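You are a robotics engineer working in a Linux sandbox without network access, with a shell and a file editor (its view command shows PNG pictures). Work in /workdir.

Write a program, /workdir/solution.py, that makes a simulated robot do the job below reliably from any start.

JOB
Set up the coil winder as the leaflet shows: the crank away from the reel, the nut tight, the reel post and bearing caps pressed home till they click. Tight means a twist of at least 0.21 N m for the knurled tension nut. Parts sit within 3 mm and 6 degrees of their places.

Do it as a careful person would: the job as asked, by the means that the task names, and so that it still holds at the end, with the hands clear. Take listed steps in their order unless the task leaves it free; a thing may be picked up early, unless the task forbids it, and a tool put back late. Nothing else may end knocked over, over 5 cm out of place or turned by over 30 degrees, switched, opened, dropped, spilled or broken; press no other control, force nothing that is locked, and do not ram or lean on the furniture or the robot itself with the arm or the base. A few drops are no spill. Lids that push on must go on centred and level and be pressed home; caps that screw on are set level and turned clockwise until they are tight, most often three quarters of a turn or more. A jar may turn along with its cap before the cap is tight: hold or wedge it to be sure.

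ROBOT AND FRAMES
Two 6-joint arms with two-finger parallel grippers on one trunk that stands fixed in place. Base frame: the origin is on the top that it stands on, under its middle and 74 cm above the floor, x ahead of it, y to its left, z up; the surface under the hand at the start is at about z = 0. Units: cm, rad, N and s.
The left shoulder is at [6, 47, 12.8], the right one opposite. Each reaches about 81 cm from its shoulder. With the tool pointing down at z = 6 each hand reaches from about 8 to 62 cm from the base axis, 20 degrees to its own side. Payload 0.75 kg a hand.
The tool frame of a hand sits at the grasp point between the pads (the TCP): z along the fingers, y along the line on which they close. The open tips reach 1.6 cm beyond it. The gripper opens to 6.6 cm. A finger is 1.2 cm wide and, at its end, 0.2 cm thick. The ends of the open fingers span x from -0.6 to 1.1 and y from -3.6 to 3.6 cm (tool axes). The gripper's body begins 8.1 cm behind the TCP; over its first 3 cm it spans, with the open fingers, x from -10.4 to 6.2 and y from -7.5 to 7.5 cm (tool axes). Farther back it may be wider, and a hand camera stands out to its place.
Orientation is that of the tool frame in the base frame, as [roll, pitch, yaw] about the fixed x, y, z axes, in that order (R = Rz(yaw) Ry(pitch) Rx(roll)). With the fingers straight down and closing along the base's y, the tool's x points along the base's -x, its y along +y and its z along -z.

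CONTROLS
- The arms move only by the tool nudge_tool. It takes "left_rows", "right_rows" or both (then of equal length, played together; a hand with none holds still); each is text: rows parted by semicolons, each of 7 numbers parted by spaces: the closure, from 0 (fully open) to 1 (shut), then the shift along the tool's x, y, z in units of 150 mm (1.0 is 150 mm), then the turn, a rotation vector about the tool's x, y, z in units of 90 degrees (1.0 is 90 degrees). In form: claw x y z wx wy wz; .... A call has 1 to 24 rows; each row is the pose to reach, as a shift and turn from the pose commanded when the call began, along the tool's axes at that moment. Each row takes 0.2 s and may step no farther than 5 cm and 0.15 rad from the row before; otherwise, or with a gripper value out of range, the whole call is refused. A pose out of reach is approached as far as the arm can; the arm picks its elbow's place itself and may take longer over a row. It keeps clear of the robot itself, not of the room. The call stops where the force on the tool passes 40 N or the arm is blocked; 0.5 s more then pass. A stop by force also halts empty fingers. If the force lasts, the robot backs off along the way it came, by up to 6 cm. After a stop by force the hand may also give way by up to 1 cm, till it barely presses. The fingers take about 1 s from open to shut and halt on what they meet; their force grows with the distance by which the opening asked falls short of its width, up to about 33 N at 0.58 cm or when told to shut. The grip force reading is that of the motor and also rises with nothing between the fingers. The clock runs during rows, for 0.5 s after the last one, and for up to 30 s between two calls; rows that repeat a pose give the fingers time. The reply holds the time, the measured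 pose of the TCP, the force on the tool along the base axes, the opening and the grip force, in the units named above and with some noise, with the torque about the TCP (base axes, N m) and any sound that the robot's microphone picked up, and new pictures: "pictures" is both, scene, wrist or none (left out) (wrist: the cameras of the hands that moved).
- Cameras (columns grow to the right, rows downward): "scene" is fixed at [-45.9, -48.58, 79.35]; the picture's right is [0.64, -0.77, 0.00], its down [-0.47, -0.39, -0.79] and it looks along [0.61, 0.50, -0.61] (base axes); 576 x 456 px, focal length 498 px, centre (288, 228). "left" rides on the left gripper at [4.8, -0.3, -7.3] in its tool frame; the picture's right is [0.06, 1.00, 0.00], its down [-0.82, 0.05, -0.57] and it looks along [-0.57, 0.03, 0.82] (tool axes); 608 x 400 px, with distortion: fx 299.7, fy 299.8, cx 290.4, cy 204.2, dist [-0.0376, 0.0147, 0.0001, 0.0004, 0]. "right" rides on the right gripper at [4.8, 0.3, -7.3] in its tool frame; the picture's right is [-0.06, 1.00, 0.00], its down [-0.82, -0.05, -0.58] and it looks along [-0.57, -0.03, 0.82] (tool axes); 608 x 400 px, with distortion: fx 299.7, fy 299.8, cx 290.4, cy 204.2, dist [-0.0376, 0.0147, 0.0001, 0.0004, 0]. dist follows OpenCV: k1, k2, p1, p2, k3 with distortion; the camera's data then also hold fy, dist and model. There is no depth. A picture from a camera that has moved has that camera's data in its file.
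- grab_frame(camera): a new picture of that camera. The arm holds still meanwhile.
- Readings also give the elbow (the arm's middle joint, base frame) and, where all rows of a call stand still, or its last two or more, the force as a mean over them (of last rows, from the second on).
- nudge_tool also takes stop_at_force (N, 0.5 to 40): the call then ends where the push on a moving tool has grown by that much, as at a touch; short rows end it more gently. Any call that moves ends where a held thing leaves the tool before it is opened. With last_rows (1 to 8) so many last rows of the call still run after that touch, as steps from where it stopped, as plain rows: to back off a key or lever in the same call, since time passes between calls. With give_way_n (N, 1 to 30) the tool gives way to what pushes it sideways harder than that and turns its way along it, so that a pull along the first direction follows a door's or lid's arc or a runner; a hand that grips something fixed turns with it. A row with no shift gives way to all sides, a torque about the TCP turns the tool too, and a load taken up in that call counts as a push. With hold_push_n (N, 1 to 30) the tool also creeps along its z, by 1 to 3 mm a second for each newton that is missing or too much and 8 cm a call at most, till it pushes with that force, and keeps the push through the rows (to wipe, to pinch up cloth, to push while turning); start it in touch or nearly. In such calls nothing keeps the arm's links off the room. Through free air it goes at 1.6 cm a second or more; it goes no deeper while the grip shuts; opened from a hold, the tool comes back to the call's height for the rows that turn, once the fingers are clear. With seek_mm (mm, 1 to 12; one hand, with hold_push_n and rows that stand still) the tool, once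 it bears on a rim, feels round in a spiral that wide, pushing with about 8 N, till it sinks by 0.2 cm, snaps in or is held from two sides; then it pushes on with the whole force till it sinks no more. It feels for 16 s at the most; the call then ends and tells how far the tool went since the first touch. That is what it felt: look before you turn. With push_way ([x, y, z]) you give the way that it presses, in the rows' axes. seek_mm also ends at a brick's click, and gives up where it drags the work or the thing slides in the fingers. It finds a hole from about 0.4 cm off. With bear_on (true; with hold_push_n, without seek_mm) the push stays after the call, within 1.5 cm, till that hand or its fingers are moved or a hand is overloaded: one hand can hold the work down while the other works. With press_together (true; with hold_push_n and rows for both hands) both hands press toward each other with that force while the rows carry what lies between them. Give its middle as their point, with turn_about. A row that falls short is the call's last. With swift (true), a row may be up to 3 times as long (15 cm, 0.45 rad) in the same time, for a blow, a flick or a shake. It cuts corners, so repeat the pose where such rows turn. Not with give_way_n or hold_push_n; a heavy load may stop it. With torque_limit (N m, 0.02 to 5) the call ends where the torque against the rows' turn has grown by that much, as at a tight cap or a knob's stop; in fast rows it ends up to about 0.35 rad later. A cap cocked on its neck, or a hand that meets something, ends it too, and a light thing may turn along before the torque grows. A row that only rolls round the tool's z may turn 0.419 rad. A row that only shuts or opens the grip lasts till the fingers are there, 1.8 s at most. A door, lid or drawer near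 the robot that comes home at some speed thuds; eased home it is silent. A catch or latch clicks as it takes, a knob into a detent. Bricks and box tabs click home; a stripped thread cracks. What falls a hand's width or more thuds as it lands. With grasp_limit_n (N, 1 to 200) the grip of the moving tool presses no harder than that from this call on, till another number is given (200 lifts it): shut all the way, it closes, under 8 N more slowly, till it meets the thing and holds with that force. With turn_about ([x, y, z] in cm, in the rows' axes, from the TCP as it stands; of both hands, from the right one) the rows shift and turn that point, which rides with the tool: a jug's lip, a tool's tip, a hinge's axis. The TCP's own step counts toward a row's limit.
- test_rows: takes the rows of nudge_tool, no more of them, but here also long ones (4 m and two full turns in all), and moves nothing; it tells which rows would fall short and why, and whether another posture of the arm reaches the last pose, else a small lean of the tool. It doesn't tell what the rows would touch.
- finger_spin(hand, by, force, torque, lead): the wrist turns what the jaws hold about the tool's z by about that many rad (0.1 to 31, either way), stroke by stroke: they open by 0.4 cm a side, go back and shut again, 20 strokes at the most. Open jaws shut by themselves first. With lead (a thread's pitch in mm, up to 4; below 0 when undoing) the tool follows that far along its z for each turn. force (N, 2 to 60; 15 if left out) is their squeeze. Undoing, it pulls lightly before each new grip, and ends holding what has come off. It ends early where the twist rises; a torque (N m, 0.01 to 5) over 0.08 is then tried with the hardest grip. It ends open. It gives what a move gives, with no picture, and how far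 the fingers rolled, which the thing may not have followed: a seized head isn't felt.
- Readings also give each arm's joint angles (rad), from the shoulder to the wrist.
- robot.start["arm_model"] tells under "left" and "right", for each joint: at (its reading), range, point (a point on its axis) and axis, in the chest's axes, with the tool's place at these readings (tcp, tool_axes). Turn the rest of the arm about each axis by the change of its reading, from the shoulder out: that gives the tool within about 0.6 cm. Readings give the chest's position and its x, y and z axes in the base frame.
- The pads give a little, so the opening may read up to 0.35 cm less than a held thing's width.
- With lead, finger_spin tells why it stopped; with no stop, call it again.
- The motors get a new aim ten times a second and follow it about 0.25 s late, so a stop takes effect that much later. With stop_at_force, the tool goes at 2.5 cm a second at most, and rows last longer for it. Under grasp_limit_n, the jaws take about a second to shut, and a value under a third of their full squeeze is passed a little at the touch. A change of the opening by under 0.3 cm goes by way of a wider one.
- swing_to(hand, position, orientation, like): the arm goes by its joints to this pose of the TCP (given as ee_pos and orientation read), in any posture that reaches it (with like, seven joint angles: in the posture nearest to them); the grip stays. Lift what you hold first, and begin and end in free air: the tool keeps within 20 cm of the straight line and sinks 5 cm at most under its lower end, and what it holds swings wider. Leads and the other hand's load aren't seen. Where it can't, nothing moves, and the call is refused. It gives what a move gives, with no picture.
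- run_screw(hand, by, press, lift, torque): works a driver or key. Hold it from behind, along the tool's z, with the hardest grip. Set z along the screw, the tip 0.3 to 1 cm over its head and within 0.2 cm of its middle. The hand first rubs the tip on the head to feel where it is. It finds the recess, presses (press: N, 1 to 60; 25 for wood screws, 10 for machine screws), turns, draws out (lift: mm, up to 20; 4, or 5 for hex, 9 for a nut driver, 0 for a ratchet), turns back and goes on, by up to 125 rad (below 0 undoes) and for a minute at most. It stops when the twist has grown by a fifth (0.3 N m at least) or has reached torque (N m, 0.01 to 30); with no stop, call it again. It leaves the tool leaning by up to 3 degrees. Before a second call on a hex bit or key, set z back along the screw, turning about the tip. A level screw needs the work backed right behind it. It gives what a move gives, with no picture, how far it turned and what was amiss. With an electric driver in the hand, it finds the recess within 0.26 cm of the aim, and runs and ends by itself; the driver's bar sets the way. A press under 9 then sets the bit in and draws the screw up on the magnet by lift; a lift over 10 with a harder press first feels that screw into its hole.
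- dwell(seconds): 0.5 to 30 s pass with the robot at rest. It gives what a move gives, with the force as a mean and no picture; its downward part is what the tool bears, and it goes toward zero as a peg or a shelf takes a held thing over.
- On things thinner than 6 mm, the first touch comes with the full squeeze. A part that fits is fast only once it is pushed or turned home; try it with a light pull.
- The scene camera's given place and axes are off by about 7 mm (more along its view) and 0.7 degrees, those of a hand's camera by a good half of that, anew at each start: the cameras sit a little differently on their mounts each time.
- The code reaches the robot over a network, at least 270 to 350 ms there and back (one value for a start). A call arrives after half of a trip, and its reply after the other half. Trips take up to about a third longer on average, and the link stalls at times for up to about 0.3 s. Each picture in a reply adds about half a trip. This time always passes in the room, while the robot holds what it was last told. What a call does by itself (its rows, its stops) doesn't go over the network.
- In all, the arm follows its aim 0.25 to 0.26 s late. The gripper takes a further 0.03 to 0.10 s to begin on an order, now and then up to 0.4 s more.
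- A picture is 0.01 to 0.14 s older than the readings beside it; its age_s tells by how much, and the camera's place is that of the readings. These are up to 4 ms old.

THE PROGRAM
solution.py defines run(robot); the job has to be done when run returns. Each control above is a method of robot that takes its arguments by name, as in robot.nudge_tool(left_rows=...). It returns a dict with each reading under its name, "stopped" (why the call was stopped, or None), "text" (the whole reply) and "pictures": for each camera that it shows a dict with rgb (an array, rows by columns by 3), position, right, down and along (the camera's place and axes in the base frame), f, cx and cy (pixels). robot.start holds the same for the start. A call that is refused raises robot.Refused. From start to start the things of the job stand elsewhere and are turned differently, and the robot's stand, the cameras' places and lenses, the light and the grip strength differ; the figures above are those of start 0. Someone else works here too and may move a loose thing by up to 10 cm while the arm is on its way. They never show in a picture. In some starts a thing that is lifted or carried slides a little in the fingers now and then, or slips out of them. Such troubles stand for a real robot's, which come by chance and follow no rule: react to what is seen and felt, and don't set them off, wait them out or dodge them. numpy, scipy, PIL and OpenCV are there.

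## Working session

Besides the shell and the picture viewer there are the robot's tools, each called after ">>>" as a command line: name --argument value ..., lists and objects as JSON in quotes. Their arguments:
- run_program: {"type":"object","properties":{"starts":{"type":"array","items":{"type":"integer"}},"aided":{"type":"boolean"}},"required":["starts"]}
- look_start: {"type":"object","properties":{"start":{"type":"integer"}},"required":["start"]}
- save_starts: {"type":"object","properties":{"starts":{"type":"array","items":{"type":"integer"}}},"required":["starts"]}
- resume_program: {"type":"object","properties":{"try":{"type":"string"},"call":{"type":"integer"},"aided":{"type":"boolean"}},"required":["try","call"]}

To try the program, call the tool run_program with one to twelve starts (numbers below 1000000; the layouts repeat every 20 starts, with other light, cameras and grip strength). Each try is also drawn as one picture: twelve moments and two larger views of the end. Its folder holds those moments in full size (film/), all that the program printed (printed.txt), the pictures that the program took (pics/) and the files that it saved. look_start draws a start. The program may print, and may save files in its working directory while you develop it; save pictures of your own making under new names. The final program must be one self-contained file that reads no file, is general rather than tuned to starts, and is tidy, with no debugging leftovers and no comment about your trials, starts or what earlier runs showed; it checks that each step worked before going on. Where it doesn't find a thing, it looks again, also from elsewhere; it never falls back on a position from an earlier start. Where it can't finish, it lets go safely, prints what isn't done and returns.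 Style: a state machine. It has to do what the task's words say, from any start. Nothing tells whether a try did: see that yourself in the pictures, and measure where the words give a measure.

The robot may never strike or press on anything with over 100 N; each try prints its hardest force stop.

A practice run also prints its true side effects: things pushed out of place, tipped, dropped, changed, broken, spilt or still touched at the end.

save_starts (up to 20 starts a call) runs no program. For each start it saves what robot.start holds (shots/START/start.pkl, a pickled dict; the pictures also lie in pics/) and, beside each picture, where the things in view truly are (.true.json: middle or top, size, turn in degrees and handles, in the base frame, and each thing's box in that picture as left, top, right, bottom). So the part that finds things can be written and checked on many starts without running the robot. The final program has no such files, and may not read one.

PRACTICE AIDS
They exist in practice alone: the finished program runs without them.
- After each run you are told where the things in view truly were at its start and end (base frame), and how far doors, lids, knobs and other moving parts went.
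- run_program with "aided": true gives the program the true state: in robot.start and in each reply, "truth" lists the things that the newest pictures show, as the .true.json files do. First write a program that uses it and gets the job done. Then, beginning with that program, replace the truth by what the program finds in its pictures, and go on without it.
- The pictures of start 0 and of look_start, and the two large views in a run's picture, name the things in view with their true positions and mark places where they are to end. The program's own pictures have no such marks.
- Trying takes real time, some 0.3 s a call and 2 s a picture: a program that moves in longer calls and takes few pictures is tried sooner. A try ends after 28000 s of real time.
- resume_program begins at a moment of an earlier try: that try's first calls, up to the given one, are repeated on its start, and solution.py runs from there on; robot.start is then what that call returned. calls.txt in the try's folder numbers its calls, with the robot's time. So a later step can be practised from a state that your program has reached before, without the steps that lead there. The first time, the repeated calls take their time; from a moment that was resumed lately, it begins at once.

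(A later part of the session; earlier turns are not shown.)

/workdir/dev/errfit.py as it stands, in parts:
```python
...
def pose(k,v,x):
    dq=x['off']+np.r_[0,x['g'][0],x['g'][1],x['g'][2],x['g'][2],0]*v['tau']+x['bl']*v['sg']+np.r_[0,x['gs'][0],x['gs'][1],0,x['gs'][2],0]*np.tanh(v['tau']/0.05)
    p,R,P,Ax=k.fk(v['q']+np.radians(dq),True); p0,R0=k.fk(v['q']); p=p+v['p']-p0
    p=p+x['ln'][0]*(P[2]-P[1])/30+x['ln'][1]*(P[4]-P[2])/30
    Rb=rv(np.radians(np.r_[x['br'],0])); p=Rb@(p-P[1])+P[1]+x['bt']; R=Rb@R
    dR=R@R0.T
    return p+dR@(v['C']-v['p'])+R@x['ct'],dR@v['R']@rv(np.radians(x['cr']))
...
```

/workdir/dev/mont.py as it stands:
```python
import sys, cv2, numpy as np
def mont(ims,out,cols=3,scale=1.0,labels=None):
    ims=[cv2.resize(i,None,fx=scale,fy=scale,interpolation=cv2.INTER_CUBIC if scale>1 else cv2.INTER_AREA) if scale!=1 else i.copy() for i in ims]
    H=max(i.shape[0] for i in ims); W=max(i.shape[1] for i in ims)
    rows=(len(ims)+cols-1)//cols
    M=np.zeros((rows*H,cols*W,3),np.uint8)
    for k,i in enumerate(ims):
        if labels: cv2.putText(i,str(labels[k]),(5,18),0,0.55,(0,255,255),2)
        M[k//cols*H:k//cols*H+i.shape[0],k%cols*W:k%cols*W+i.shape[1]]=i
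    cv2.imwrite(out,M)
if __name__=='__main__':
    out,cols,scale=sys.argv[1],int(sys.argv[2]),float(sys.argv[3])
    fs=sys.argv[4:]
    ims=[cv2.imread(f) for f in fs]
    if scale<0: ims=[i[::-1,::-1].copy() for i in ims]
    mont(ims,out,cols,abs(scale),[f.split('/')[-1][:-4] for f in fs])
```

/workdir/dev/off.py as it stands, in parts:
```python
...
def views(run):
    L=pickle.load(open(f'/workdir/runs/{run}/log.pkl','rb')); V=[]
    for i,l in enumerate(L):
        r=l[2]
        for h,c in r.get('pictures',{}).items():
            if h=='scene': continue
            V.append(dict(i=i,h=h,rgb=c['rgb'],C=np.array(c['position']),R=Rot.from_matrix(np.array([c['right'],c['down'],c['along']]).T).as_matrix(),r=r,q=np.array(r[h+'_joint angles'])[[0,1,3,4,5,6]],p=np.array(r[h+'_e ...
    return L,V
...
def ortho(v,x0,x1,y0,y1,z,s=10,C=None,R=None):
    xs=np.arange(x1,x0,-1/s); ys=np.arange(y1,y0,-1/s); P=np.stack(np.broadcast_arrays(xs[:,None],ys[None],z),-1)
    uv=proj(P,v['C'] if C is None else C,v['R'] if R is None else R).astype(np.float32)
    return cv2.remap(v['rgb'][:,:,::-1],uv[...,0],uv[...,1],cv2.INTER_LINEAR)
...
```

>>> run_program --starts '[20,22,25,8,30,33,37,39]' --aided true

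```text
start 20: the program ran to its end; ended at 210 s after 72 calls; force stops 1, the hardest at 40 N; side effects: none; picture: runs/006_start20/film.png
truly, at the start (base frame, cm): winder upright middle [19.3, 17.5, 3.9], turned 133.0 degrees; winder upright middle [36.3, 4.3, 3.9], turned -170.0 degrees; crank mandrel middle [28.1, -34.1, 3.0], turned -90.0 degrees; cork brake disc middle [3.3, 19.4, 0.4], turned 97.0 degrees; copper wire reel middle [19.9, 30.7, 2.0], turned -72.0 degrees; blue collar middle [2.5, 33.7, 0.6], turned -6.0 degrees; guide pin middle [30.0, 6.4, 2.3], turned 25.0 degrees; guide roller middle [33.0, -1.5, 1.0], turned 31.0 degrees; guide pin middle [37.8, -9.1, 2.3], turned 30.0 degrees; guide roller middle [37.0, -32.0, 1.0], turned -85.0 degrees; bearing cap middle [20.6, -28.3, 0.9], turned 30.0 degrees; bearing cap middle [10.3, -5.4, 0.9], turned -73.0 degrees; reel post middle [28.9, 37.3, 4.7], turned 7.0 degrees; knurled tension nut middle [27.8, 31.0, 0.7], turned 154.0 degrees; leaflet middle [52.5, -7.4, 13.3], turned -96.0 degrees; g clamp middle [47.5, 35.0, 1.3], turned 82.0 degrees
truly, at the end (base frame, cm): winder upright middle [19.3, 17.5, 3.9], turned 133.0 degrees; winder upright middle [36.3, 4.3, 3.9], turned -170.0 degrees; crank mandrel middle [28.1, -34.1, 3.0], turned -90.0 degrees; cork brake disc middle [3.3, 19.4, 0.4], turned 97.0 degrees; copper wire reel middle [19.9, 30.7, 2.0], turned -72.0 degrees; blue collar middle [2.5, 33.7, 0.6], turned -6.0 degrees; guide pin middle [30.0, 6.4, 2.3], turned 25.0 degrees; guide roller middle [33.0, -1.5, 1.0], turned 31.0 degrees; guide pin middle [37.8, -9.1, 2.3], turned 30.0 degrees; guide roller middle [37.0, -32.0, 1.0], turned -85.0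 degrees; bearing cap middle [20.6, -28.3, 0.9], turned 30.0 degrees; bearing cap middle [10.3, -5.4, 0.9], turned -73.0 degrees; reel post middle [28.9, 37.3, 4.7], turned 7.0 degrees; knurled tension nut middle [27.8, 31.0, 0.7], turned 154.0 degrees; yellow bead pack middle [49.5, 51.5, 1.8], turned 5.0 degrees; g clamp middle [47.5, 35.0, 1.3], turned 82.0 degrees
STOP [27. 55. 24.] 0 stopped in row 6 (left hand): the force on the tool passed its limit at 40 N (the readings are from after the stop); the commanded pose is now the measured one []
STOP [20. 31. 13.] -75.35131086748066 stopped in row 6 (left hand): the arm was blocked (upper arm on something outside); the commanded pose is now the measured one []
STOP [ 2. 34. 13.] -32.97317164990922 stopped in row 8 (left hand): the arm was blocked (upper arm on something outside); the commanded pose is now the measured one []

start 22: the program ran to its end; ended at 201 s after 64 calls; force stops 0; side effects: none; picture: runs/006_start22/film.png
truly, at the start (base frame, cm): winder upright middle [43.9, 38.4, 0.8], turned -34.0 degrees; winder upright middle [27.8, 55.7, 3.9], turned 15.0 degrees; crank mandrel middle [33.1, -19.1, 3.0], turned -90.0 degrees; cork brake disc middle [17.8, 24.4, 0.4], turned 106.0 degrees; copper wire reel middle [6.6, 8.5, 2.0], turned -19.0 degrees; blue collar middle [26.8, 46.3, 0.6], turned 107.0 degrees; guide pin middle [12.5, 22.9, 2.3], turned 20.0 degrees; guide roller middle [21.5, -30.2, 1.0], turned -53.0 degrees; guide pin middle [11.5, 34.6, 0.6], turned 11.0 degrees; guide roller middle [11.8, -9.0, 1.0], turned -133.0 degrees; bearing cap middle [40.4, -28.6, 0.9], turned -32.0 degrees; bearing cap middle [37.2, 6.6, 0.9], turned -79.0 degrees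; reel post middle [24.7, 35.8, 4.7], turned 17.0 degrees; knurled tension nut middle [36.1, 23.5, 0.7], turned 27.0 degrees; copper elbow middle [52.5, -50.0, 1.3], turned -50.0 degrees; adjustable spanner middle [54.5, -34.0, 0.8], turned -98.0 degrees
truly, at the end (base frame, cm): winder upright middle [43.9, 38.4, 0.8], turned -34.0 degrees; winder upright middle [27.8, 55.7, 3.9], turned 15.0 degrees; crank mandrel middle [33.1, -19.1, 3.0], turned -90.0 degrees; cork brake disc middle [17.8, 24.4, 0.4], turned 106.0 degrees; copper wire reel middle [6.6, 8.5, 2.0], turned -19.0 degrees; blue collar middle [26.8, 46.3, 0.6], turned 107.0 degrees; guide pin middle [12.5, 22.9, 2.3], turned 20.0 degrees; guide roller middle [21.5, -30.2, 1.0], turned -53.0 degrees; guide pin middle [11.5, 34.6, 0.6], turned 11.0 degrees; guide roller middle [11.8, -9.0, 1.0], turned -133.0 degrees; bearing cap middle [40.4, -28.6, 0.9], turned -32.0 degrees; bearing cap middle [37.2, 6.6, 0.9], turned -79.0 degrees; reel post middle [24.7, 35.8, 4.7], turned 17.0 degrees; knurled tension nut middle [36.1, 23.5, 0.7], turned 27.0 degrees; g clamp middle [52.5, 50.0, 1.3], turned 82.0 degrees; copper elbow middle [52.5, -50.0, 1.3], turned -50.0 degrees

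start 25: the program ran to its end; ended at 219 s after 68 calls; force stops 0; side effects: none; picture: runs/006_start25/film.png
truly, at the start (base frame, cm): winder upright middle [36.5, 10.5, 3.9], turned 163.0 degrees; winder upright middle [39.4, 3.7, 3.9], turned -147.0 degrees; crank mandrel middle [33.1, -29.1, 3.0], turned -90.0 degrees; cork brake disc middle [16.7, 35.5, 0.4], turned -68.0 degrees; copper wire reel middle [39.8, 34.2, 2.0], turned -44.0 degrees; blue collar middle [7.4, 23.7, 0.6], turned -147.0 degrees; guide pin middle [13.5, 35.4, 2.3], turned 99.0 degrees; guide roller middle [21.8, -24.3, 1.0], turned -172.0 degrees; guide pin middle [33.3, 39.4, 2.3], turned -5.0 degrees; guide roller middle [10.4, -11.8, 1.0], turned 11.0 degrees; bearing cap middle [26.7, -46.1, 0.9], turned -150.0 degrees; bearing cap middle [16.8, -33.4, 0.9], turned 105.0 degrees; reel post middle [13.9, 8.8, 4.7], turned -40.0 degrees; knurled tension nut middle [8.8, 17.7, 0.7], turned 7.0 degrees; adjustable spanner middle [54.5, -44.0, 0.8], turned -98.0 degrees; copper elbow middle [52.5, -60.0, 1.3], turned -50.0 degrees
truly, at the end (base frame, cm): winder upright middle [36.5, 10.5, 3.9], turned 163.0 degrees; winder upright middle [39.4, 3.7, 3.9], turned -147.0 degrees; crank mandrel middle [33.1, -29.1, 3.0], turned -90.0 degrees; cork brake disc middle [16.7, 35.5, 0.4], turned -68.0 degrees; copper wire reel middle [39.8, 34.2, 2.0], turned -44.0 degrees; blue collar middle [7.4, 23.7, 0.6], turned -147.0 degrees; guide pin middle [13.5, 35.4, 2.3], turned 99.0 degrees; guide roller middle [21.8, -24.3, 1.0], turned -172.0 degrees; guide pin middle [33.3, 39.4, 2.3], turned -5.0 degrees; guide roller middle [10.4, -11.8, 1.0], turned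 11.0 degrees; bearing cap middle [26.7, -46.1, 0.9], turned -150.0 degrees; bearing cap middle [16.8, -33.4, 0.9], turned 105.0 degrees; reel post middle [13.9, 8.8, 4.7], turned -40.0 degrees; knurled tension nut middle [8.8, 17.7, 0.7], turned 7.0 degrees; g clamp middle [52.5, 40.0, 1.3], turned 82.0 degrees; adjustable spanner middle [54.5, -44.0, 0.8], turned -98.0 degrees
STOP [14. 35. 13.] -53.814331321927824 stopped in row 24 (left hand): the arm was blocked (upper arm on something outside); the commanded pose is now the measured one []

start 8: the program ran to its end; ended at 217 s after 67 calls; force stops 0; side effects: none; picture: runs/006_start8/film.png
truly, at the start (base frame, cm): winder upright middle [22.5, 25.4, 3.9], turned 41.0 degrees; winder upright middle [47.6, 23.2, 3.9], turned -90.0 degrees; crank mandrel middle [33.1, -29.1, 3.0], turned -90.0 degrees; cork brake disc middle [41.7, 27.7, 0.4], turned 179.0 degrees; copper wire reel middle [6.8, 18.6, 2.0], turned 171.0 degrees; blue collar middle [17.7, 35.8, 0.6], turned -166.0 degrees; guide pin middle [14.7, 29.8, 2.3], turned -57.0 degrees; guide roller middle [8.6, -7.6, 1.0], turned 46.0 degrees; guide pin middle [14.5, 14.7, 2.3], turned -168.0 degrees; guide roller middle [34.3, -47.3, 1.0], turned -43.0 degrees; bearing cap middle [38.3, -7.4, 0.9], turned -146.0 degrees; bearing cap middle [46.2, -30.0, 0.9], turned 118.0 degrees; reel post middle [36.7, 36.0, 4.7], turned -145.0 degrees; knurled tension nut middle [23.7, 34.6, 0.7], turned 99.0 degrees; adjustable spanner middle [54.5, -44.0, 0.8], turned -98.0 degrees; copper elbow middle [52.5, -60.0, 1.3], turned -50.0 degrees
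truly, at the end (base frame, cm): winder upright middle [22.5, 25.4, 3.9], turned 41.0 degrees; winder upright middle [47.6, 23.2, 3.9], turned -90.0 degrees; crank mandrel middle [33.1, -29.1, 3.0], turned -90.0 degrees; cork brake disc middle [41.7, 27.7, 0.4], turned 179.0 degrees; copper wire reel middle [6.8, 18.6, 2.0], turned 171.0 degrees; blue collar middle [17.7, 35.8, 0.6], turned -166.0 degrees; guide pin middle [14.7, 29.8, 2.3], turned -57.0 degrees; guide roller middle [8.6, -7.6, 1.0], turned 46.0 degrees; guide pin middle [14.5, 14.7, 2.3], turned -168.0 degrees; guide roller middle [34.3, -47.3, 1.0], turned -43.0 degrees; bearing cap middle [38.3, -7.4, 0.9], turned -146.0 degrees; reel post middle [36.7, 36.0, 4.7], turned -145.0 degrees; knurled tension nut middle [23.7, 34.6, 0.7], turned 99.0 degrees; g clamp middle [52.5, 40.0, 1.3], turned 82.0 degrees; adjustable spanner middle [54.5, -44.0, 0.8], turned -98.0 degrees; yellow bead pack middle [54.5, 56.5, 1.8], turned 5.0 degrees

start 30: the program ran to its end; ended at 200 s after 68 calls; force stops 0; side effects: none; picture: runs/006_start30/film.png
truly, at the start (base frame, cm): winder upright middle [22.0, 20.8, 2.0], turned -179.0 degrees; winder upright middle [13.4, 17.4, 3.9], turned 48.0 degrees; crank mandrel middle [33.1, -29.1, 3.0], turned -90.0 degrees; cork brake disc middle [12.6, -1.7, 0.4], turned -103.0 degrees; copper wire reel middle [25.2, 34.4, 2.0], turned 84.0 degrees; blue collar middle [9.1, 33.1, 0.6], turned 97.0 degrees; guide pin middle [3.8, 29.7, 2.3], turned -32.0 degrees; guide roller middle [24.3, -51.9, 1.0], turned -47.0 degrees; guide pin middle [6.9, -2.4, 2.3], turned -151.0 degrees; guide roller middle [36.9, -15.4, 1.0], turned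 43.0 degrees; bearing cap middle [12.4, -13.3, 0.9], turned 59.0 degrees; bearing cap middle [41.5, -36.2, 0.9], turned 123.0 degrees; reel post middle [22.4, 43.7, 4.7], turned -25.0 degrees; knurled tension nut middle [38.4, 44.6, 0.7], turned 176.0 degrees; leaflet middle [52.9, -3.8, 13.3], turned -87.0 degrees; g clamp middle [52.5, 40.0, 1.3], turned 82.0 degrees
truly, at the end (base frame, cm): winder upright middle [22.0, 20.8, 2.0], turned -179.0 degrees; winder upright middle [13.4, 17.4, 3.9], turned 48.0 degrees; crank mandrel middle [33.1, -29.1, 3.0], turned -90.0 degrees; copper wire reel middle [25.2, 34.4, 2.0], turned 84.0 degrees; blue collar middle [9.1, 33.1, 0.6], turned 97.0 degrees; guide pin middle [3.8, 29.7, 2.3], turned -32.0 degrees; guide roller middle [24.3, -51.9, 1.0], turned -47.0 degrees; guide roller middle [36.9, -15.4, 1.0], turned 43.0 degrees; bearing cap middle [12.4, -13.3, 0.9], turned 59.0 degrees; bearing cap middle [41.5, -36.2, 0.9], turned 123.0 degrees; reel post middle [22.4, 43.7, 4.7], turned -25.0 degrees; knurled tension nut middle [38.4, 44.6, 0.7], turned 176.0 degrees; g clamp middle [52.5, 40.0, 1.3], turned 82.0 degrees; adjustable spanner middle [54.5, -44.0, 0.8], turned -98.0 degrees; yellow bead pack middle [54.5, 56.5, 1.8], turned 5.0 degrees; copper elbow middle [52.5, -60.0, 1.3], turned -50.0 degrees
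STOP [ 9. 33. 13.] -75.35131086748066 stopped in row 4 (left hand): the arm was blocked (upper arm on something outside); the commanded pose is now the measured one []
STOP stopped in row 1 (left hand): the arm was blocked (upper arm on something outside); the commanded pose is now the measured one
STOP [25. 34. 13.] 55.340063850698954 stopped in row 5 (left hand): the arm was blocked; the commanded pose is now the measured one []
STOP stopped in row 2 (left hand): the arm was blocked (upper arm on something outside); the commanded pose is now the measured one

start 33: the program ran to its end; ended at 207 s after 66 calls; force stops 0; side effects: none; picture: runs/006_start33/film.png
truly, at the start (base frame, cm): winder upright middle [40.4, 8.7, 3.9], turned -96.0 degrees; winder upright middle [40.9, 14.7, 2.0], turned 10.0 degrees; crank mandrel middle [33.1, -24.1, 3.0], turned -90.0 degrees; cork brake disc middle [17.6, 30.1, 0.4], turned 74.0 degrees; copper wire reel middle [23.8, 39.7, 2.0], turned 102.0 degrees; blue collar middle [40.3, 44.6, 0.6], turned 86.0 degrees; guide pin middle [43.6, 30.3, 0.6], turned -86.0 degrees; guide roller middle [34.5, -38.8, 1.0], turned 165.0 degrees; guide pin middle [22.1, 18.6, 2.3], turned 50.0 degrees; guide roller middle [15.6, -12.9, 1.0], turned 158.0 degrees; bearing cap middle [21.9, -17.9, 0.9], turned 84.0 degrees; bearing cap middle [16.3, -28.8, 0.9], turned 158.0 degrees; reel post middle [16.3, 21.7, 4.7], turned 4.0 degrees; knurled tension nut middle [30.3, 49.0, 0.7], turned -92.0 degrees; copper elbow middle [52.5, -55.0, 1.3], turned -50.0 degrees; adjustable spanner middle [54.5, -39.0, 0.8], turned -98.0 degrees
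truly, at the end (base frame, cm): winder upright middle [40.4, 8.7, 3.9], turned -96.0 degrees; winder upright middle [40.9, 14.7, 2.0], turned 10.0 degrees; crank mandrel middle [33.1, -24.1, 3.0], turned -90.0 degrees; cork brake disc middle [17.6, 30.1, 0.4], turned 74.0 degrees; copper wire reel middle [23.8, 39.7, 2.0], turned 102.0 degrees; blue collar middle [40.3, 44.6, 0.6], turned 86.0 degrees; guide pin middle [43.6, 30.3, 0.6], turned -86.0 degrees; guide roller middle [34.5, -38.8, 1.0], turned 165.0 degrees; guide pin middle [22.1, 18.6, 2.3], turned 50.0 degrees; guide roller middle [15.6, -12.9, 1.0], turned 158.0 degrees; bearing cap middle [21.9, -17.9, 0.9], turned 84.0 degrees; bearing cap middle [16.3, -28.8, 0.9], turned 158.0 degrees; reel post middle [16.3, 21.7, 4.7], turned 4.0 degrees; knurled tension nut middle [30.3, 49.0, 0.7], turned -92.0 degrees; g clamp middle [52.5, 45.0, 1.3], turned 82.0 degrees; copper elbow middle [52.5, -55.0, 1.3], turned -50.0 degrees

start 37: the program ran to its end; ended at 189 s after 63 calls; force stops 0; side effects: none; picture: runs/006_start37/film.png
truly, at the start (base frame, cm): winder upright middle [38.4, -0.9, 3.9], turned -89.0 degrees; winder upright middle [13.3, 17.7, 3.9], turned 157.0 degrees; crank mandrel middle [33.1, -29.1, 3.0], turned -90.0 degrees; cork brake disc middle [8.7, -2.9, 0.4], turned -15.0 degrees; copper wire reel middle [23.5, 31.2, 2.0], turned 84.0 degrees; blue collar middle [33.2, 40.7, 0.6], turned -141.0 degrees; guide pin middle [14.5, 27.7, 2.3], turned -115.0 degrees; guide roller middle [36.5, -14.2, 1.0], turned 155.0 degrees; guide pin middle [45.0, 24.2, 2.3], turned -129.0 degrees; guide roller middle [10.6, -22.6, 1.0], turned 19.0 degrees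; bearing cap middle [24.1, -35.8, 0.9], turned 127.0 degrees; bearing cap middle [33.0, -46.3, 0.9], turned -9.0 degrees; reel post middle [41.6, -3.5, 1.1], turned 67.0 degrees; knurled tension nut middle [39.5, 9.8, 0.7], turned 66.0 degrees; leaflet middle [56.8, -5.2, 13.3], turned -84.0 degrees; grey felt pack middle [62.0, 27.0, 1.8], turned -93.0 degrees
truly, at the end (base frame, cm): winder upright middle [38.4, -0.9, 3.9], turned -89.0 degrees; winder upright middle [13.3, 17.7, 3.9], turned 157.0 degrees; crank mandrel middle [33.1, -29.1, 3.0], turned -90.0 degrees; cork brake disc middle [8.7, -2.9, 0.4], turned -15.0 degrees; copper wire reel middle [23.5, 31.2, 2.0], turned 84.0 degrees; blue collar middle [33.2, 40.7, 0.6], turned -141.0 degrees; guide pin middle [14.5, 27.7, 2.3], turned -115.0 degrees; guide roller middle [36.5, -14.2, 1.0], turned 155.0 degrees; guide pin middle [45.0, 24.2, 2.3], turned -129.0 degrees; guide roller middle [10.6, -22.6, 1.0], turned 19.0 degrees; bearing cap middle [24.1, -35.8, 0.9], turned 127.0 degrees; bearing cap middle [33.0, -46.3, 0.9], turned -9.0 degrees; reel post middle [41.6, -3.5, 1.1], turned 67.0 degrees; knurled tension nut middle [39.5, 9.8, 0.7], turned 66.0 degrees; g clamp middle [52.5, 40.0, 1.3], turned 82.0 degrees; yellow bead pack middle [54.5, 56.5, 1.8], turned 5.0 degrees

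start 39: the program ran to its end; ended at 228 s after 75 calls; force stops 0; side effects: none; picture: runs/006_start39/film.png
truly, at the start (base frame, cm): winder upright middle [5.4, 16.0, 3.9], turned -67.0 degrees; winder upright middle [34.3, -5.0, 3.9], turned -104.0 degrees; crank mandrel middle [28.1, -29.1, 3.0], turned -90.0 degrees; cork brake disc middle [7.7, -7.3, 0.4], turned 21.0 degrees; copper wire reel middle [24.1, 39.1, 2.0], turned -14.0 degrees; blue collar middle [13.5, 34.8, 0.6], turned 54.0 degrees; guide pin middle [11.0, 16.7, 2.3], turned 110.0 degrees; guide roller middle [10.0, -13.9, 1.0], turned 51.0 degrees; guide pin middle [46.2, 25.7, 2.3], turned -143.0 degrees; guide roller middle [2.4, -20.2, 1.0], turned 22.0 degrees; bearing cap middle [8.5, 5.1, 0.9], turned 56.0 degrees; bearing cap middle [33.2, -11.9, 0.9], turned -57.0 degrees; reel post middle [33.7, 8.8, 4.7], turned 160.0 degrees; knurled tension nut middle [2.1, 25.7, 0.7], turned 106.0 degrees; leaflet middle [48.6, -0.3, 13.3], turned -89.0 degrees; grey felt pack middle [57.0, 27.0, 1.8], turned -93.0 degrees
truly, at the end (base frame, cm): winder upright middle [5.4, 16.0, 3.9], turned -67.0 degrees; winder upright middle [34.3, -5.0, 3.9], turned -104.0 degrees; crank mandrel middle [28.1, -29.1, 3.0], turned -90.0 degrees; cork brake disc middle [7.7, -7.3, 0.4], turned 21.0 degrees; copper wire reel middle [24.1, 39.1, 2.0], turned -14.0 degrees; blue collar middle [13.5, 34.8, 0.6], turned 54.0 degrees; guide pin middle [11.0, 16.7, 2.3], turned 110.0 degrees; guide roller middle [10.0, -13.9, 1.0], turned 51.0 degrees; guide roller middle [2.4, -20.2, 1.0], turned 22.0 degrees; bearing cap middle [8.5, 5.1, 0.9], turned 56.0 degrees; bearing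 cap middle [33.2, -11.9, 0.9], turned -57.0 degrees; reel post middle [33.7, 8.8, 4.7], turned 160.0 degrees; knurled tension nut middle [2.1, 25.7, 0.7], turned 106.0 degrees; adjustable spanner middle [49.5, -44.0, 0.8], turned -98.0 degrees; copper elbow middle [47.5, -60.0, 1.3], turned -50.0 degrees; oil can middle [60.5, -52.0, 9.3], turned 70.0 degrees
STOP [14. 35. 13.] -32.97317164990922 stopped in row 6 (left hand): the arm was blocked (upper arm on something outside); the commanded pose is now the measured one []
STOP [24. 39. 13.] 90.3800184799766 stopped in row 5 (left hand): the arm was blocked (upper arm on something outside); the commanded pose is now the measured one []
STOP [30. 47. 24.] 0 stopped in row 3 (left hand): the arm was blocked (upper arm on something outside); the commanded pose is now the measured one []
STOP stopped in row 1 (left hand): the arm was blocked (upper arm on something outside); the commanded pose is now the measured one
```

```bash
cd /workdir; cat > /tmp/t.py <<'EOF'
import sys; sys.path.insert(0,'/workdir/dev')
from off import *
for s in (20,25,30,39,22,8):
    L,V=views(f'006_start{s}')
    for i,l in enumerate(L):
        r=l[2]
        if r['stopped'] or r['left_elbow'][1]>54.5: print(s,i,bool(r['stopped']),r['left_ee_pos'],r['left_elbow'],r['left_joint angles'],r['left_force'])
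ims=[]
for s in(20,39,30,22):
    L,V=views(f'006_start{s}'); W=[v for v in V if abs(v['p'][2]-24)<2 and v['i']>5]
    S=[]
    for v in W:
        v=dict(v); im=v['rgb'].copy(); cv2.fillPoly(im,[np.array([[0,165],[190,120],[205,170],[140,400],[0,400]]),np.array([[608,165],[385,120],[375,170],[460,400],[608,400]])],0); im[330:]=0; v['rgb']=im
        o=ortho(v,-12,70,-70,85,0,5).astype(float); o[cv2.erode((o.sum(-1)>0).astype(np.uint8),np.ones((3,3)))==0]=np.nan; S.append(o)
    o=np.nan_to_num(np.nanmedian(S,0)).astype(np.uint8); o[::50,::3]=255; o[::3,25::50]=255; ims.append(o)
mont(ims,'v/a.png',2,1.2)
EOF
python3 /tmp/t.py 2>/dev/null
```

```text
20 57 True [28.02, 52.17, 23.67] [-0.93, 45.39, 42.63] [-0.237, -0.429, 0.0, 1.963, 0.007, 1.621, 0.162] [-4.2, -0.7, -3.8]
20 64 True [13.87, 26.67, 12.25] [4.01, 52.38, 42.95] [1.199, -0.379, 0.0, 2.313, 0.002, 1.241, -0.89] [-0.3, 2.2, -1.4]
20 68 True [19.79, 31.88, 11.84] [1.55, 51.75, 42.94] [0.84, -0.408, 0.0, 2.353, -0.009, 1.25, 0.48] [-1.8, 2.3, -1.8]
25 63 True [15.52, 35.47, 12.73] [-2.34, 57.55, 40.02] [0.887, -0.663, 0.0, 2.484, -0.003, 1.339, -0.763] [1.4, 1.6, -0.2]
25 64 False [15.33, 35.7, 13.15] [-2.34, 57.55, 40.02] [0.887, -0.663, 0.0, 2.47, -0.003, 1.374, -0.763] [1.9, -3.6, -6.8]
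25 65 False [15.33, 35.7, 13.18] [-2.34, 57.55, 40.02] [0.887, -0.663, 0.0, 2.468, -0.003, 1.374, -0.761] [9.0, -11.8, -4.3]
25 66 False [16.66, 35.69, 12.98] [-3.17, 57.01, 40.04] [0.82, -0.654, 0.0, 2.471, -0.005, 1.326, -0.583] [-0.9, 0.7, 4.2]
30 59 False [4.23, 29.58, 12.68] [6.97, 57.89, 41.43] [1.669, -0.56, 0.0, 2.426, 0.002, 1.292, -0.044] [5.3, -12.2, -0.3]
30 60 True [3.86, 31.08, 11.73] [6.97, 57.89, 41.43] [1.67, -0.56, 0.0, 2.463, 0.026, 1.312, -0.386] [-2.2, -0.8, -3.5]
30 61 False [3.92, 31.42, 12.07] [6.97, 57.89, 41.43] [1.672, -0.56, 0.0, 2.45, 0.026, 1.347, -0.386] [-1.9, -4.8, -7.9]
30 62 True [2.83, 31.92, 11.46] [6.97, 57.89, 41.43] [1.67, -0.56, 0.0, 2.475, 0.084, 1.33, -0.312] [-4.5, -7.1, -5.2]
30 63 True [5.27, 31.96, 11.14] [5.75, 57.71, 41.05] [1.536, -0.548, 0.0, 2.48, 0.065, 1.337, -0.098] [1.1, -2.5, -1.2]
30 64 False [5.23, 32.35, 11.58] [5.72, 57.58, 41.57] [1.536, -0.552, 0.0, 2.468, 0.065, 1.374, -0.094] [-0.3, -2.0, -6.8]
30 65 True [3.91, 32.69, 11.1] [5.72, 57.58, 41.57] [1.536, -0.552, 0.002, 2.491, 0.133, 1.363, -0.016] [-4.7, -6.9, -5.2]
39 67 True [7.1, 29.76, 12.57] [5.38, 58.23, 41.44] [1.503, -0.569, 0.0, 2.436, 0.003, 1.288, -0.773] [-0.7, 4.2, -3.9]
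39 68 False [7.14, 30.09, 13.0] [5.38, 58.23, 41.44] [1.503, -0.569, 0.0, 2.421, 0.0, 1.326, -0.77] [1.2, -0.9, -5.5]
39 69 False [7.21, 30.07, 13.03] [5.38, 58.23, 41.44] [1.501, -0.571, 0.0, 2.421, -0.002, 1.325, -0.77] [2.7, -9.5, -1.2]
39 70 True [7.55, 29.85, 12.96] [4.83, 58.07, 41.31] [1.48, -0.565, 0.0, 2.421, 0.0, 1.312, -0.55] [2.8, 0.5, -2.3]
39 71 False [7.45, 30.2, 13.3] [5.24, 57.86, 41.33] [1.485, -0.567, 0.0, 2.409, -0.002, 1.349, -0.553] [-0.3, -2.8, -7.3]
39 72 False [7.5, 30.04, 13.32] [5.1, 58.0, 41.38] [1.484, -0.567, 0.0, 2.409, 0.0, 1.34, -0.552] [0.5, -15.5, -1.6]
39 73 True [7.48, 30.15, 13.35] [5.1, 58.0, 41.38] [1.484, -0.565, 0.0, 2.407, 0.0, 1.347, -0.532] [-2.9, -0.1, -0.4]
39 74 False [7.49, 30.46, 13.73] [5.1, 58.0, 41.38] [1.482, -0.565, 0.0, 2.395, -0.002, 1.381, -0.536] [0.3, -1.0, -6.3]
39 75 True [7.12, 29.54, 13.48] [5.01, 58.24, 40.86] [1.482, -0.567, 0.0, 2.403, 0.023, 1.325, -0.504] [8.2, -12.4, -0.7]
22 59 False [11.62, 34.54, 12.75] [-0.43, 61.01, 39.2] [1.147, -0.73, 0.0, 2.515, 0.0, 1.361, -0.054] [2.2, -5.8, 1.6]
8 63 False [14.68, 29.9, 12.81] [2.06, 55.18, 42.14] [1.101, -0.501, 0.0, 2.384, -0.002, 1.269, -1.311] [1.3, -1.7, -0.1]
8 65 False [17.79, 35.74, 12.89] [-2.85, 55.73, 40.59] [0.764, -0.621, 0.0, 2.456, -0.003, 1.309, -0.569] [5.7, -4.7, 1.1]
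```

View /workdir/v/a.png

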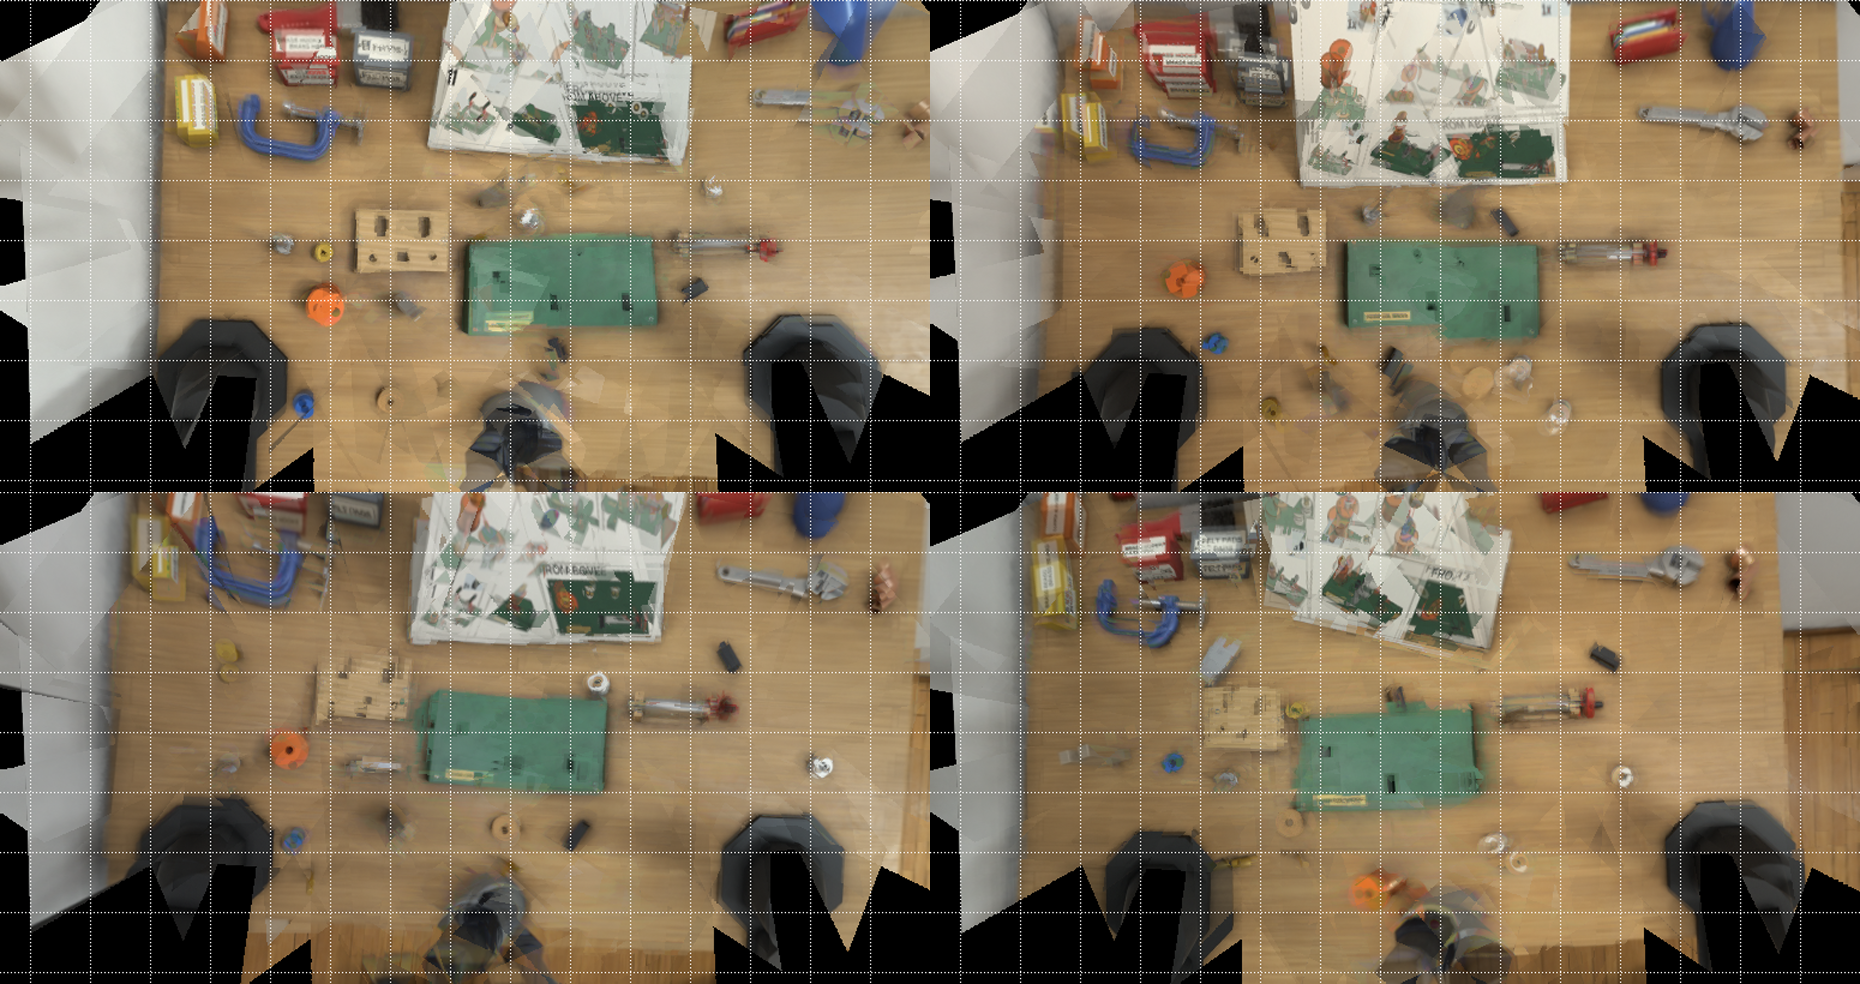

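```bash
cd /workdir
mkdir -p src; cat > src/a_geometry.py <<'EOF'
"""Sets up the coil winder in the order of its leaflet.

Each hand first calibrates itself on the winder's base plate and surveys the bench with its
camera. Parts are found by colour and located by fitting the edges of solid models to the
pictures. A state machine then takes every part through look, pick, fit and check; a part that
lies on its side, or that only the other hand can fit, is first stood on a free spot.

Lengths are in cm, angles in rad, forces in N.
"""
import itertools
import math
import re
from dataclasses import dataclass, field

import cv2
import numpy as np
from scipy import ndimage
from scipy.spatial.transform import Rotation

DEG = math.pi / 180
X, Y, Z = np.eye(3)
TOOL_DOWN = np.diag([-1.0, 1.0, -1.0])


# ------------------------------------------------------------------------------------ geometry

def norm(v):
    return np.linalg.norm(v, axis=-1)


def unit(v):
    return v / (norm(v)[..., None] + 1e-12)


def wrap(angle, period=2 * math.pi):
    return (angle + period / 2) % period - period / 2


def rot(vector):
    """Rotation matrices of rotation vectors (any leading dimensions)."""
    vector = np.asarray(vector, float)
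    return Rotation.from_rotvec(vector.reshape(-1, 3)).as_matrix().reshape(vector.shape + (3,))


def rotvec(matrix):
    return Rotation.from_matrix(matrix.reshape(-1, 3, 3)).as_rotvec().reshape(matrix.shape[:-1])


def turn_onto(a, b):
    """The smallest rotation that takes direction a to direction b."""
    axis = np.cross(a, b)
    return rot(unit(axis) * math.atan2(norm(axis), a @ b))


def apply(matrix, vector):
    return (matrix @ vector[..., None])[..., 0]


class Pose:
    """A rigid transform; p and R may have leading batch dimensions."""

    def __init__(self, p=(0, 0, 0), R=np.eye(3)):
        self.p, self.R = np.array(p, float), np.array(R, float)

    def __matmul__(self, other):
        return Pose(self.p + apply(self.R, other.p), self.R @ other.R)

    def __call__(self, points):
        return np.asarray(points, float) @ self.R.T + self.p

    def __add__(self, shift):
        return Pose(self.p + shift, self.R)

    def __getitem__(self, index):
        return Pose(self.p[index], self.R[index])

    @staticmethod
    def stack(poses):
        return Pose([a.p for a in poses], [a.R for a in poses])

    def inv(self):
        back = np.swapaxes(self.R, -1, -2)
        return Pose(-apply(back, self.p), back)

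    def moved(self, step):
        """Shifted and turned about its own origin by a 6-vector in the outer axes."""
        return Pose(self.p + step[..., :3], rot(step[..., 3:]) @ self.R)

    def minus(self, other):
        """The 6-vector by which `other` has to be moved to become this pose."""
        return np.concatenate([self.p - other.p, rotvec(self.R @ np.swapaxes(other.R, -1, -2))], -1)

    @property
    def yaw(self):
        return math.atan2(self.R[1, 0], self.R[0, 0])

    @property
    def tilt(self):
        return math.acos(np.clip(self.R[2, 2], -1, 1))


def level_pose(x, y, z, yaw=0.0):
    return Pose([x, y, z], rot(yaw * Z))
EOF
cat > src/b_camera.py <<'EOF'


# ------------------------------------------------------------------------------------ pictures

class Lens:
    """Projection between a hand camera's own frame and its picture."""

    def __init__(self, picture):
        self.focal = np.array([picture["f"], picture.get("fy", picture["f"])])
        self.centre = np.array([picture["cx"], picture["cy"]]) - 0.5
        self.dist = np.array(picture.get("dist", np.zeros(5)), float)
        self.shape = picture["rgb"].shape[:2]

    def project(self, points):
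        flat = np.clip(points[..., :2] / np.maximum(points[..., 2:], 0.2), -3, 3)
        x, y = flat[..., 0], flat[..., 1]
        k1, k2, p1, p2, k3 = self.dist
        r2 = np.minimum(x * x + y * y, 2.0)
        gain = 1 + r2 * (k1 + r2 * (k2 + r2 * k3))
        bent = np.stack([x * gain + 2 * p1 * x * y + p2 * (r2 + 2 * x * x),
                         y * gain + 2 * p2 * x * y + p1 * (r2 + 2 * y * y)], -1)
        return bent * self.focal + self.centre

    def ray(self, pixels):
        pixels = np.asarray(pixels, float)
        rays = np.ones(pixels.shape[:-1] + (3,))
        rays[..., :2] = (pixels - self.centre) / self.focal
        for _ in range(3):
            rays[..., :2] += (pixels - self.project(rays)) / self.focal
        return unit(rays)


def sample(image, pixels):
    """Bilinear samples of an image, zero outside it."""
    flat = np.asarray(pixels, np.float32).reshape(-1, 2)
    grid = np.zeros((len(flat) // 1024 + 1, 1024, 2), np.float32)
    grid.reshape(-1, 2)[:len(flat)] = flat
    values = cv2.remap(image, grid, None, cv2.INTER_LINEAR)
    return values.reshape((-1,) + image.shape[2:])[:len(flat)].reshape(pixels.shape[:-1] + image.shape[2:])


def edge_normals(lens, points, tangents):
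    """Pixels of edge points given in the camera's frame, and the edges' normals in the picture."""
    pixels = lens.project(points)
    along = unit(lens.project(points + 0.01 * tangents) - pixels)
    return pixels, np.stack([along[:, 1], -along[:, 0]], -1)


def edge_peaks(image, pixels, normals, reach, keep=3):
    """The strongest colour steps within `reach` pixels along each normal: offsets and heights."""
    offsets = np.arange(-reach - 1.5, reach + 1.6, 0.5)
    along = np.stack([-normals[:, 1], normals[:, 0]], -1)[:, None]
    line = pixels[:, None] + offsets[:, None] * normals[:, None]
    profile = sum(sample(image, line + side * along) for side in (-1, 0, 1)) / 3
    slope = norm(profile[:, 2:] - profile[:, :-2])
    before, at, after = slope[:, :-2], slope[:, 1:-1], slope[:, 2:]
    height = np.where((at >= before) & (at > after), at, 0)
    place = offsets[2:-2] + 0.25 * (before - after) / np.minimum(before - 2 * at + after, -1e-6)
    best = np.argsort(-height * np.exp(-0.5 * (offsets[2:-2] / reach) ** 2), axis=1)[:, :keep]
    return np.take_along_axis(place, best, 1), np.take_along_axis(height, best, 1)
EOF
cat > dev/build.py <<'EOF'
import glob,sys
def core(): return ''.join(open(f).read() for f in sorted(glob.glob('/workdir/src/*.py')))
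if __name__=='__main__':
    s=core(); open('/workdir/dev/core.py','w').write(s)
    if len(sys.argv)>1:
        for f in sys.argv[1:]:
            if f!='final': s+='\n\n'+open(f).read()
        open('/workdir/solution.py','w').write(s)
EOF
python3 dev/build.py; cat > dev/fingerfit.py <<'EOF'
from off import *
import core as c
from scipy import ndimage as ndi
from scipy.optimize import least_squares
runs=[f'006_start{s}' for s in(20,22,25,8,30,33,37,39)]
D=[];ims=[]
for run in runs:
    L,V=views(run); lens=c.Lens(L[0][2]['pictures']['left'])
    for h in('left','right'):
        W=[v for v in V if v['h']==h]; O=[v for v in W if v['r'][h+'_width']>6.4]
        ws=[v['r'][h+'_width'] for v in O]
        sets=[(np.mean([v['rgb'] for v in O],0).astype(np.float32),np.mean(ws))]+[(v['rgb'].astype(np.float32),v['r'][h+'_width']) for v in W if v['r'][h+'_width']<6]
        mount=c.Pose(np.mean([v['Rt'].T@(v['C']-v['p']) for v in W],0),Rot.from_matrix([v['Rt'].T@v['R'] for v in W]).mean().as_matrix())
        D.append((run,h,sets,mount)); ims.append(sets[0][0][:,:,::-1].astype(np.uint8)); print(run,h,np.mean(ws).round(3),np.std(ws).round(3),[s[1] for s in sets[1:]],mount.p)
pickle.dump(D,open('/tmp/F.pkl','wb'))
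mont(ims[:6],'/workdir/v/a.png',3,1)
mont([D[k][2][j][0][110:200,x:x+110,::-1].astype(np.uint8) for k in(0,3,5) for j,x in((0,120),(0,350),(2,240))],'/workdir/v/b.png',3,4)
EOF
cd dev; python3 fingerfit.py
```

```text
006_start20 left 6.597 0.008 [4.01, 1.29] [ 4.751 -0.323 -7.293]
006_start20 right 6.59 0.0 [4.01, 1.3] [ 4.751  0.202 -7.072]
006_start22 left 6.572 0.004 [4.0, 1.29] [ 4.749 -0.284 -7.301]
006_start22 right 6.608 0.004 [4.0, 1.29] [ 4.727  0.234 -7.162]
006_start25 left 6.608 0.004 [3.99, 1.32] [ 4.765 -0.265 -7.293]
006_start25 right 6.535 0.032 [4.0, 1.3] [ 4.71   0.287 -7.139]
006_start8 left 6.595 0.011 [4.01, 1.3] [ 4.744 -0.273 -7.295]
006_start8 right 6.606 0.008 [4.0, 1.31] [ 4.691  0.278 -7.103]
006_start30 left 6.61 0.0 [3.99, 1.3] [ 4.749 -0.269 -7.298]
006_start30 right 6.582 0.004 [3.99, 1.32] [ 4.71   0.265 -7.133]
006_start33 left 6.602 0.004 [3.98, 1.29] [ 4.758 -0.31  -7.298]
006_start33 right 6.562 0.024 [4.02, 1.29] [ 4.751  0.225 -7.143]
006_start37 left 6.559 0.019 [4.0, 1.31] [ 4.784 -0.306 -7.301]
006_start37 right 6.582 0.004 [4.0, 1.3] [ 4.827  0.253 -7.143]
006_start39 left 6.582 0.004 [4.0, 1.33] [ 4.795 -0.269 -7.292]
006_start39 right 6.6 0.0 [4.0, 1.29] [ 4.743  0.341 -7.137]
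```

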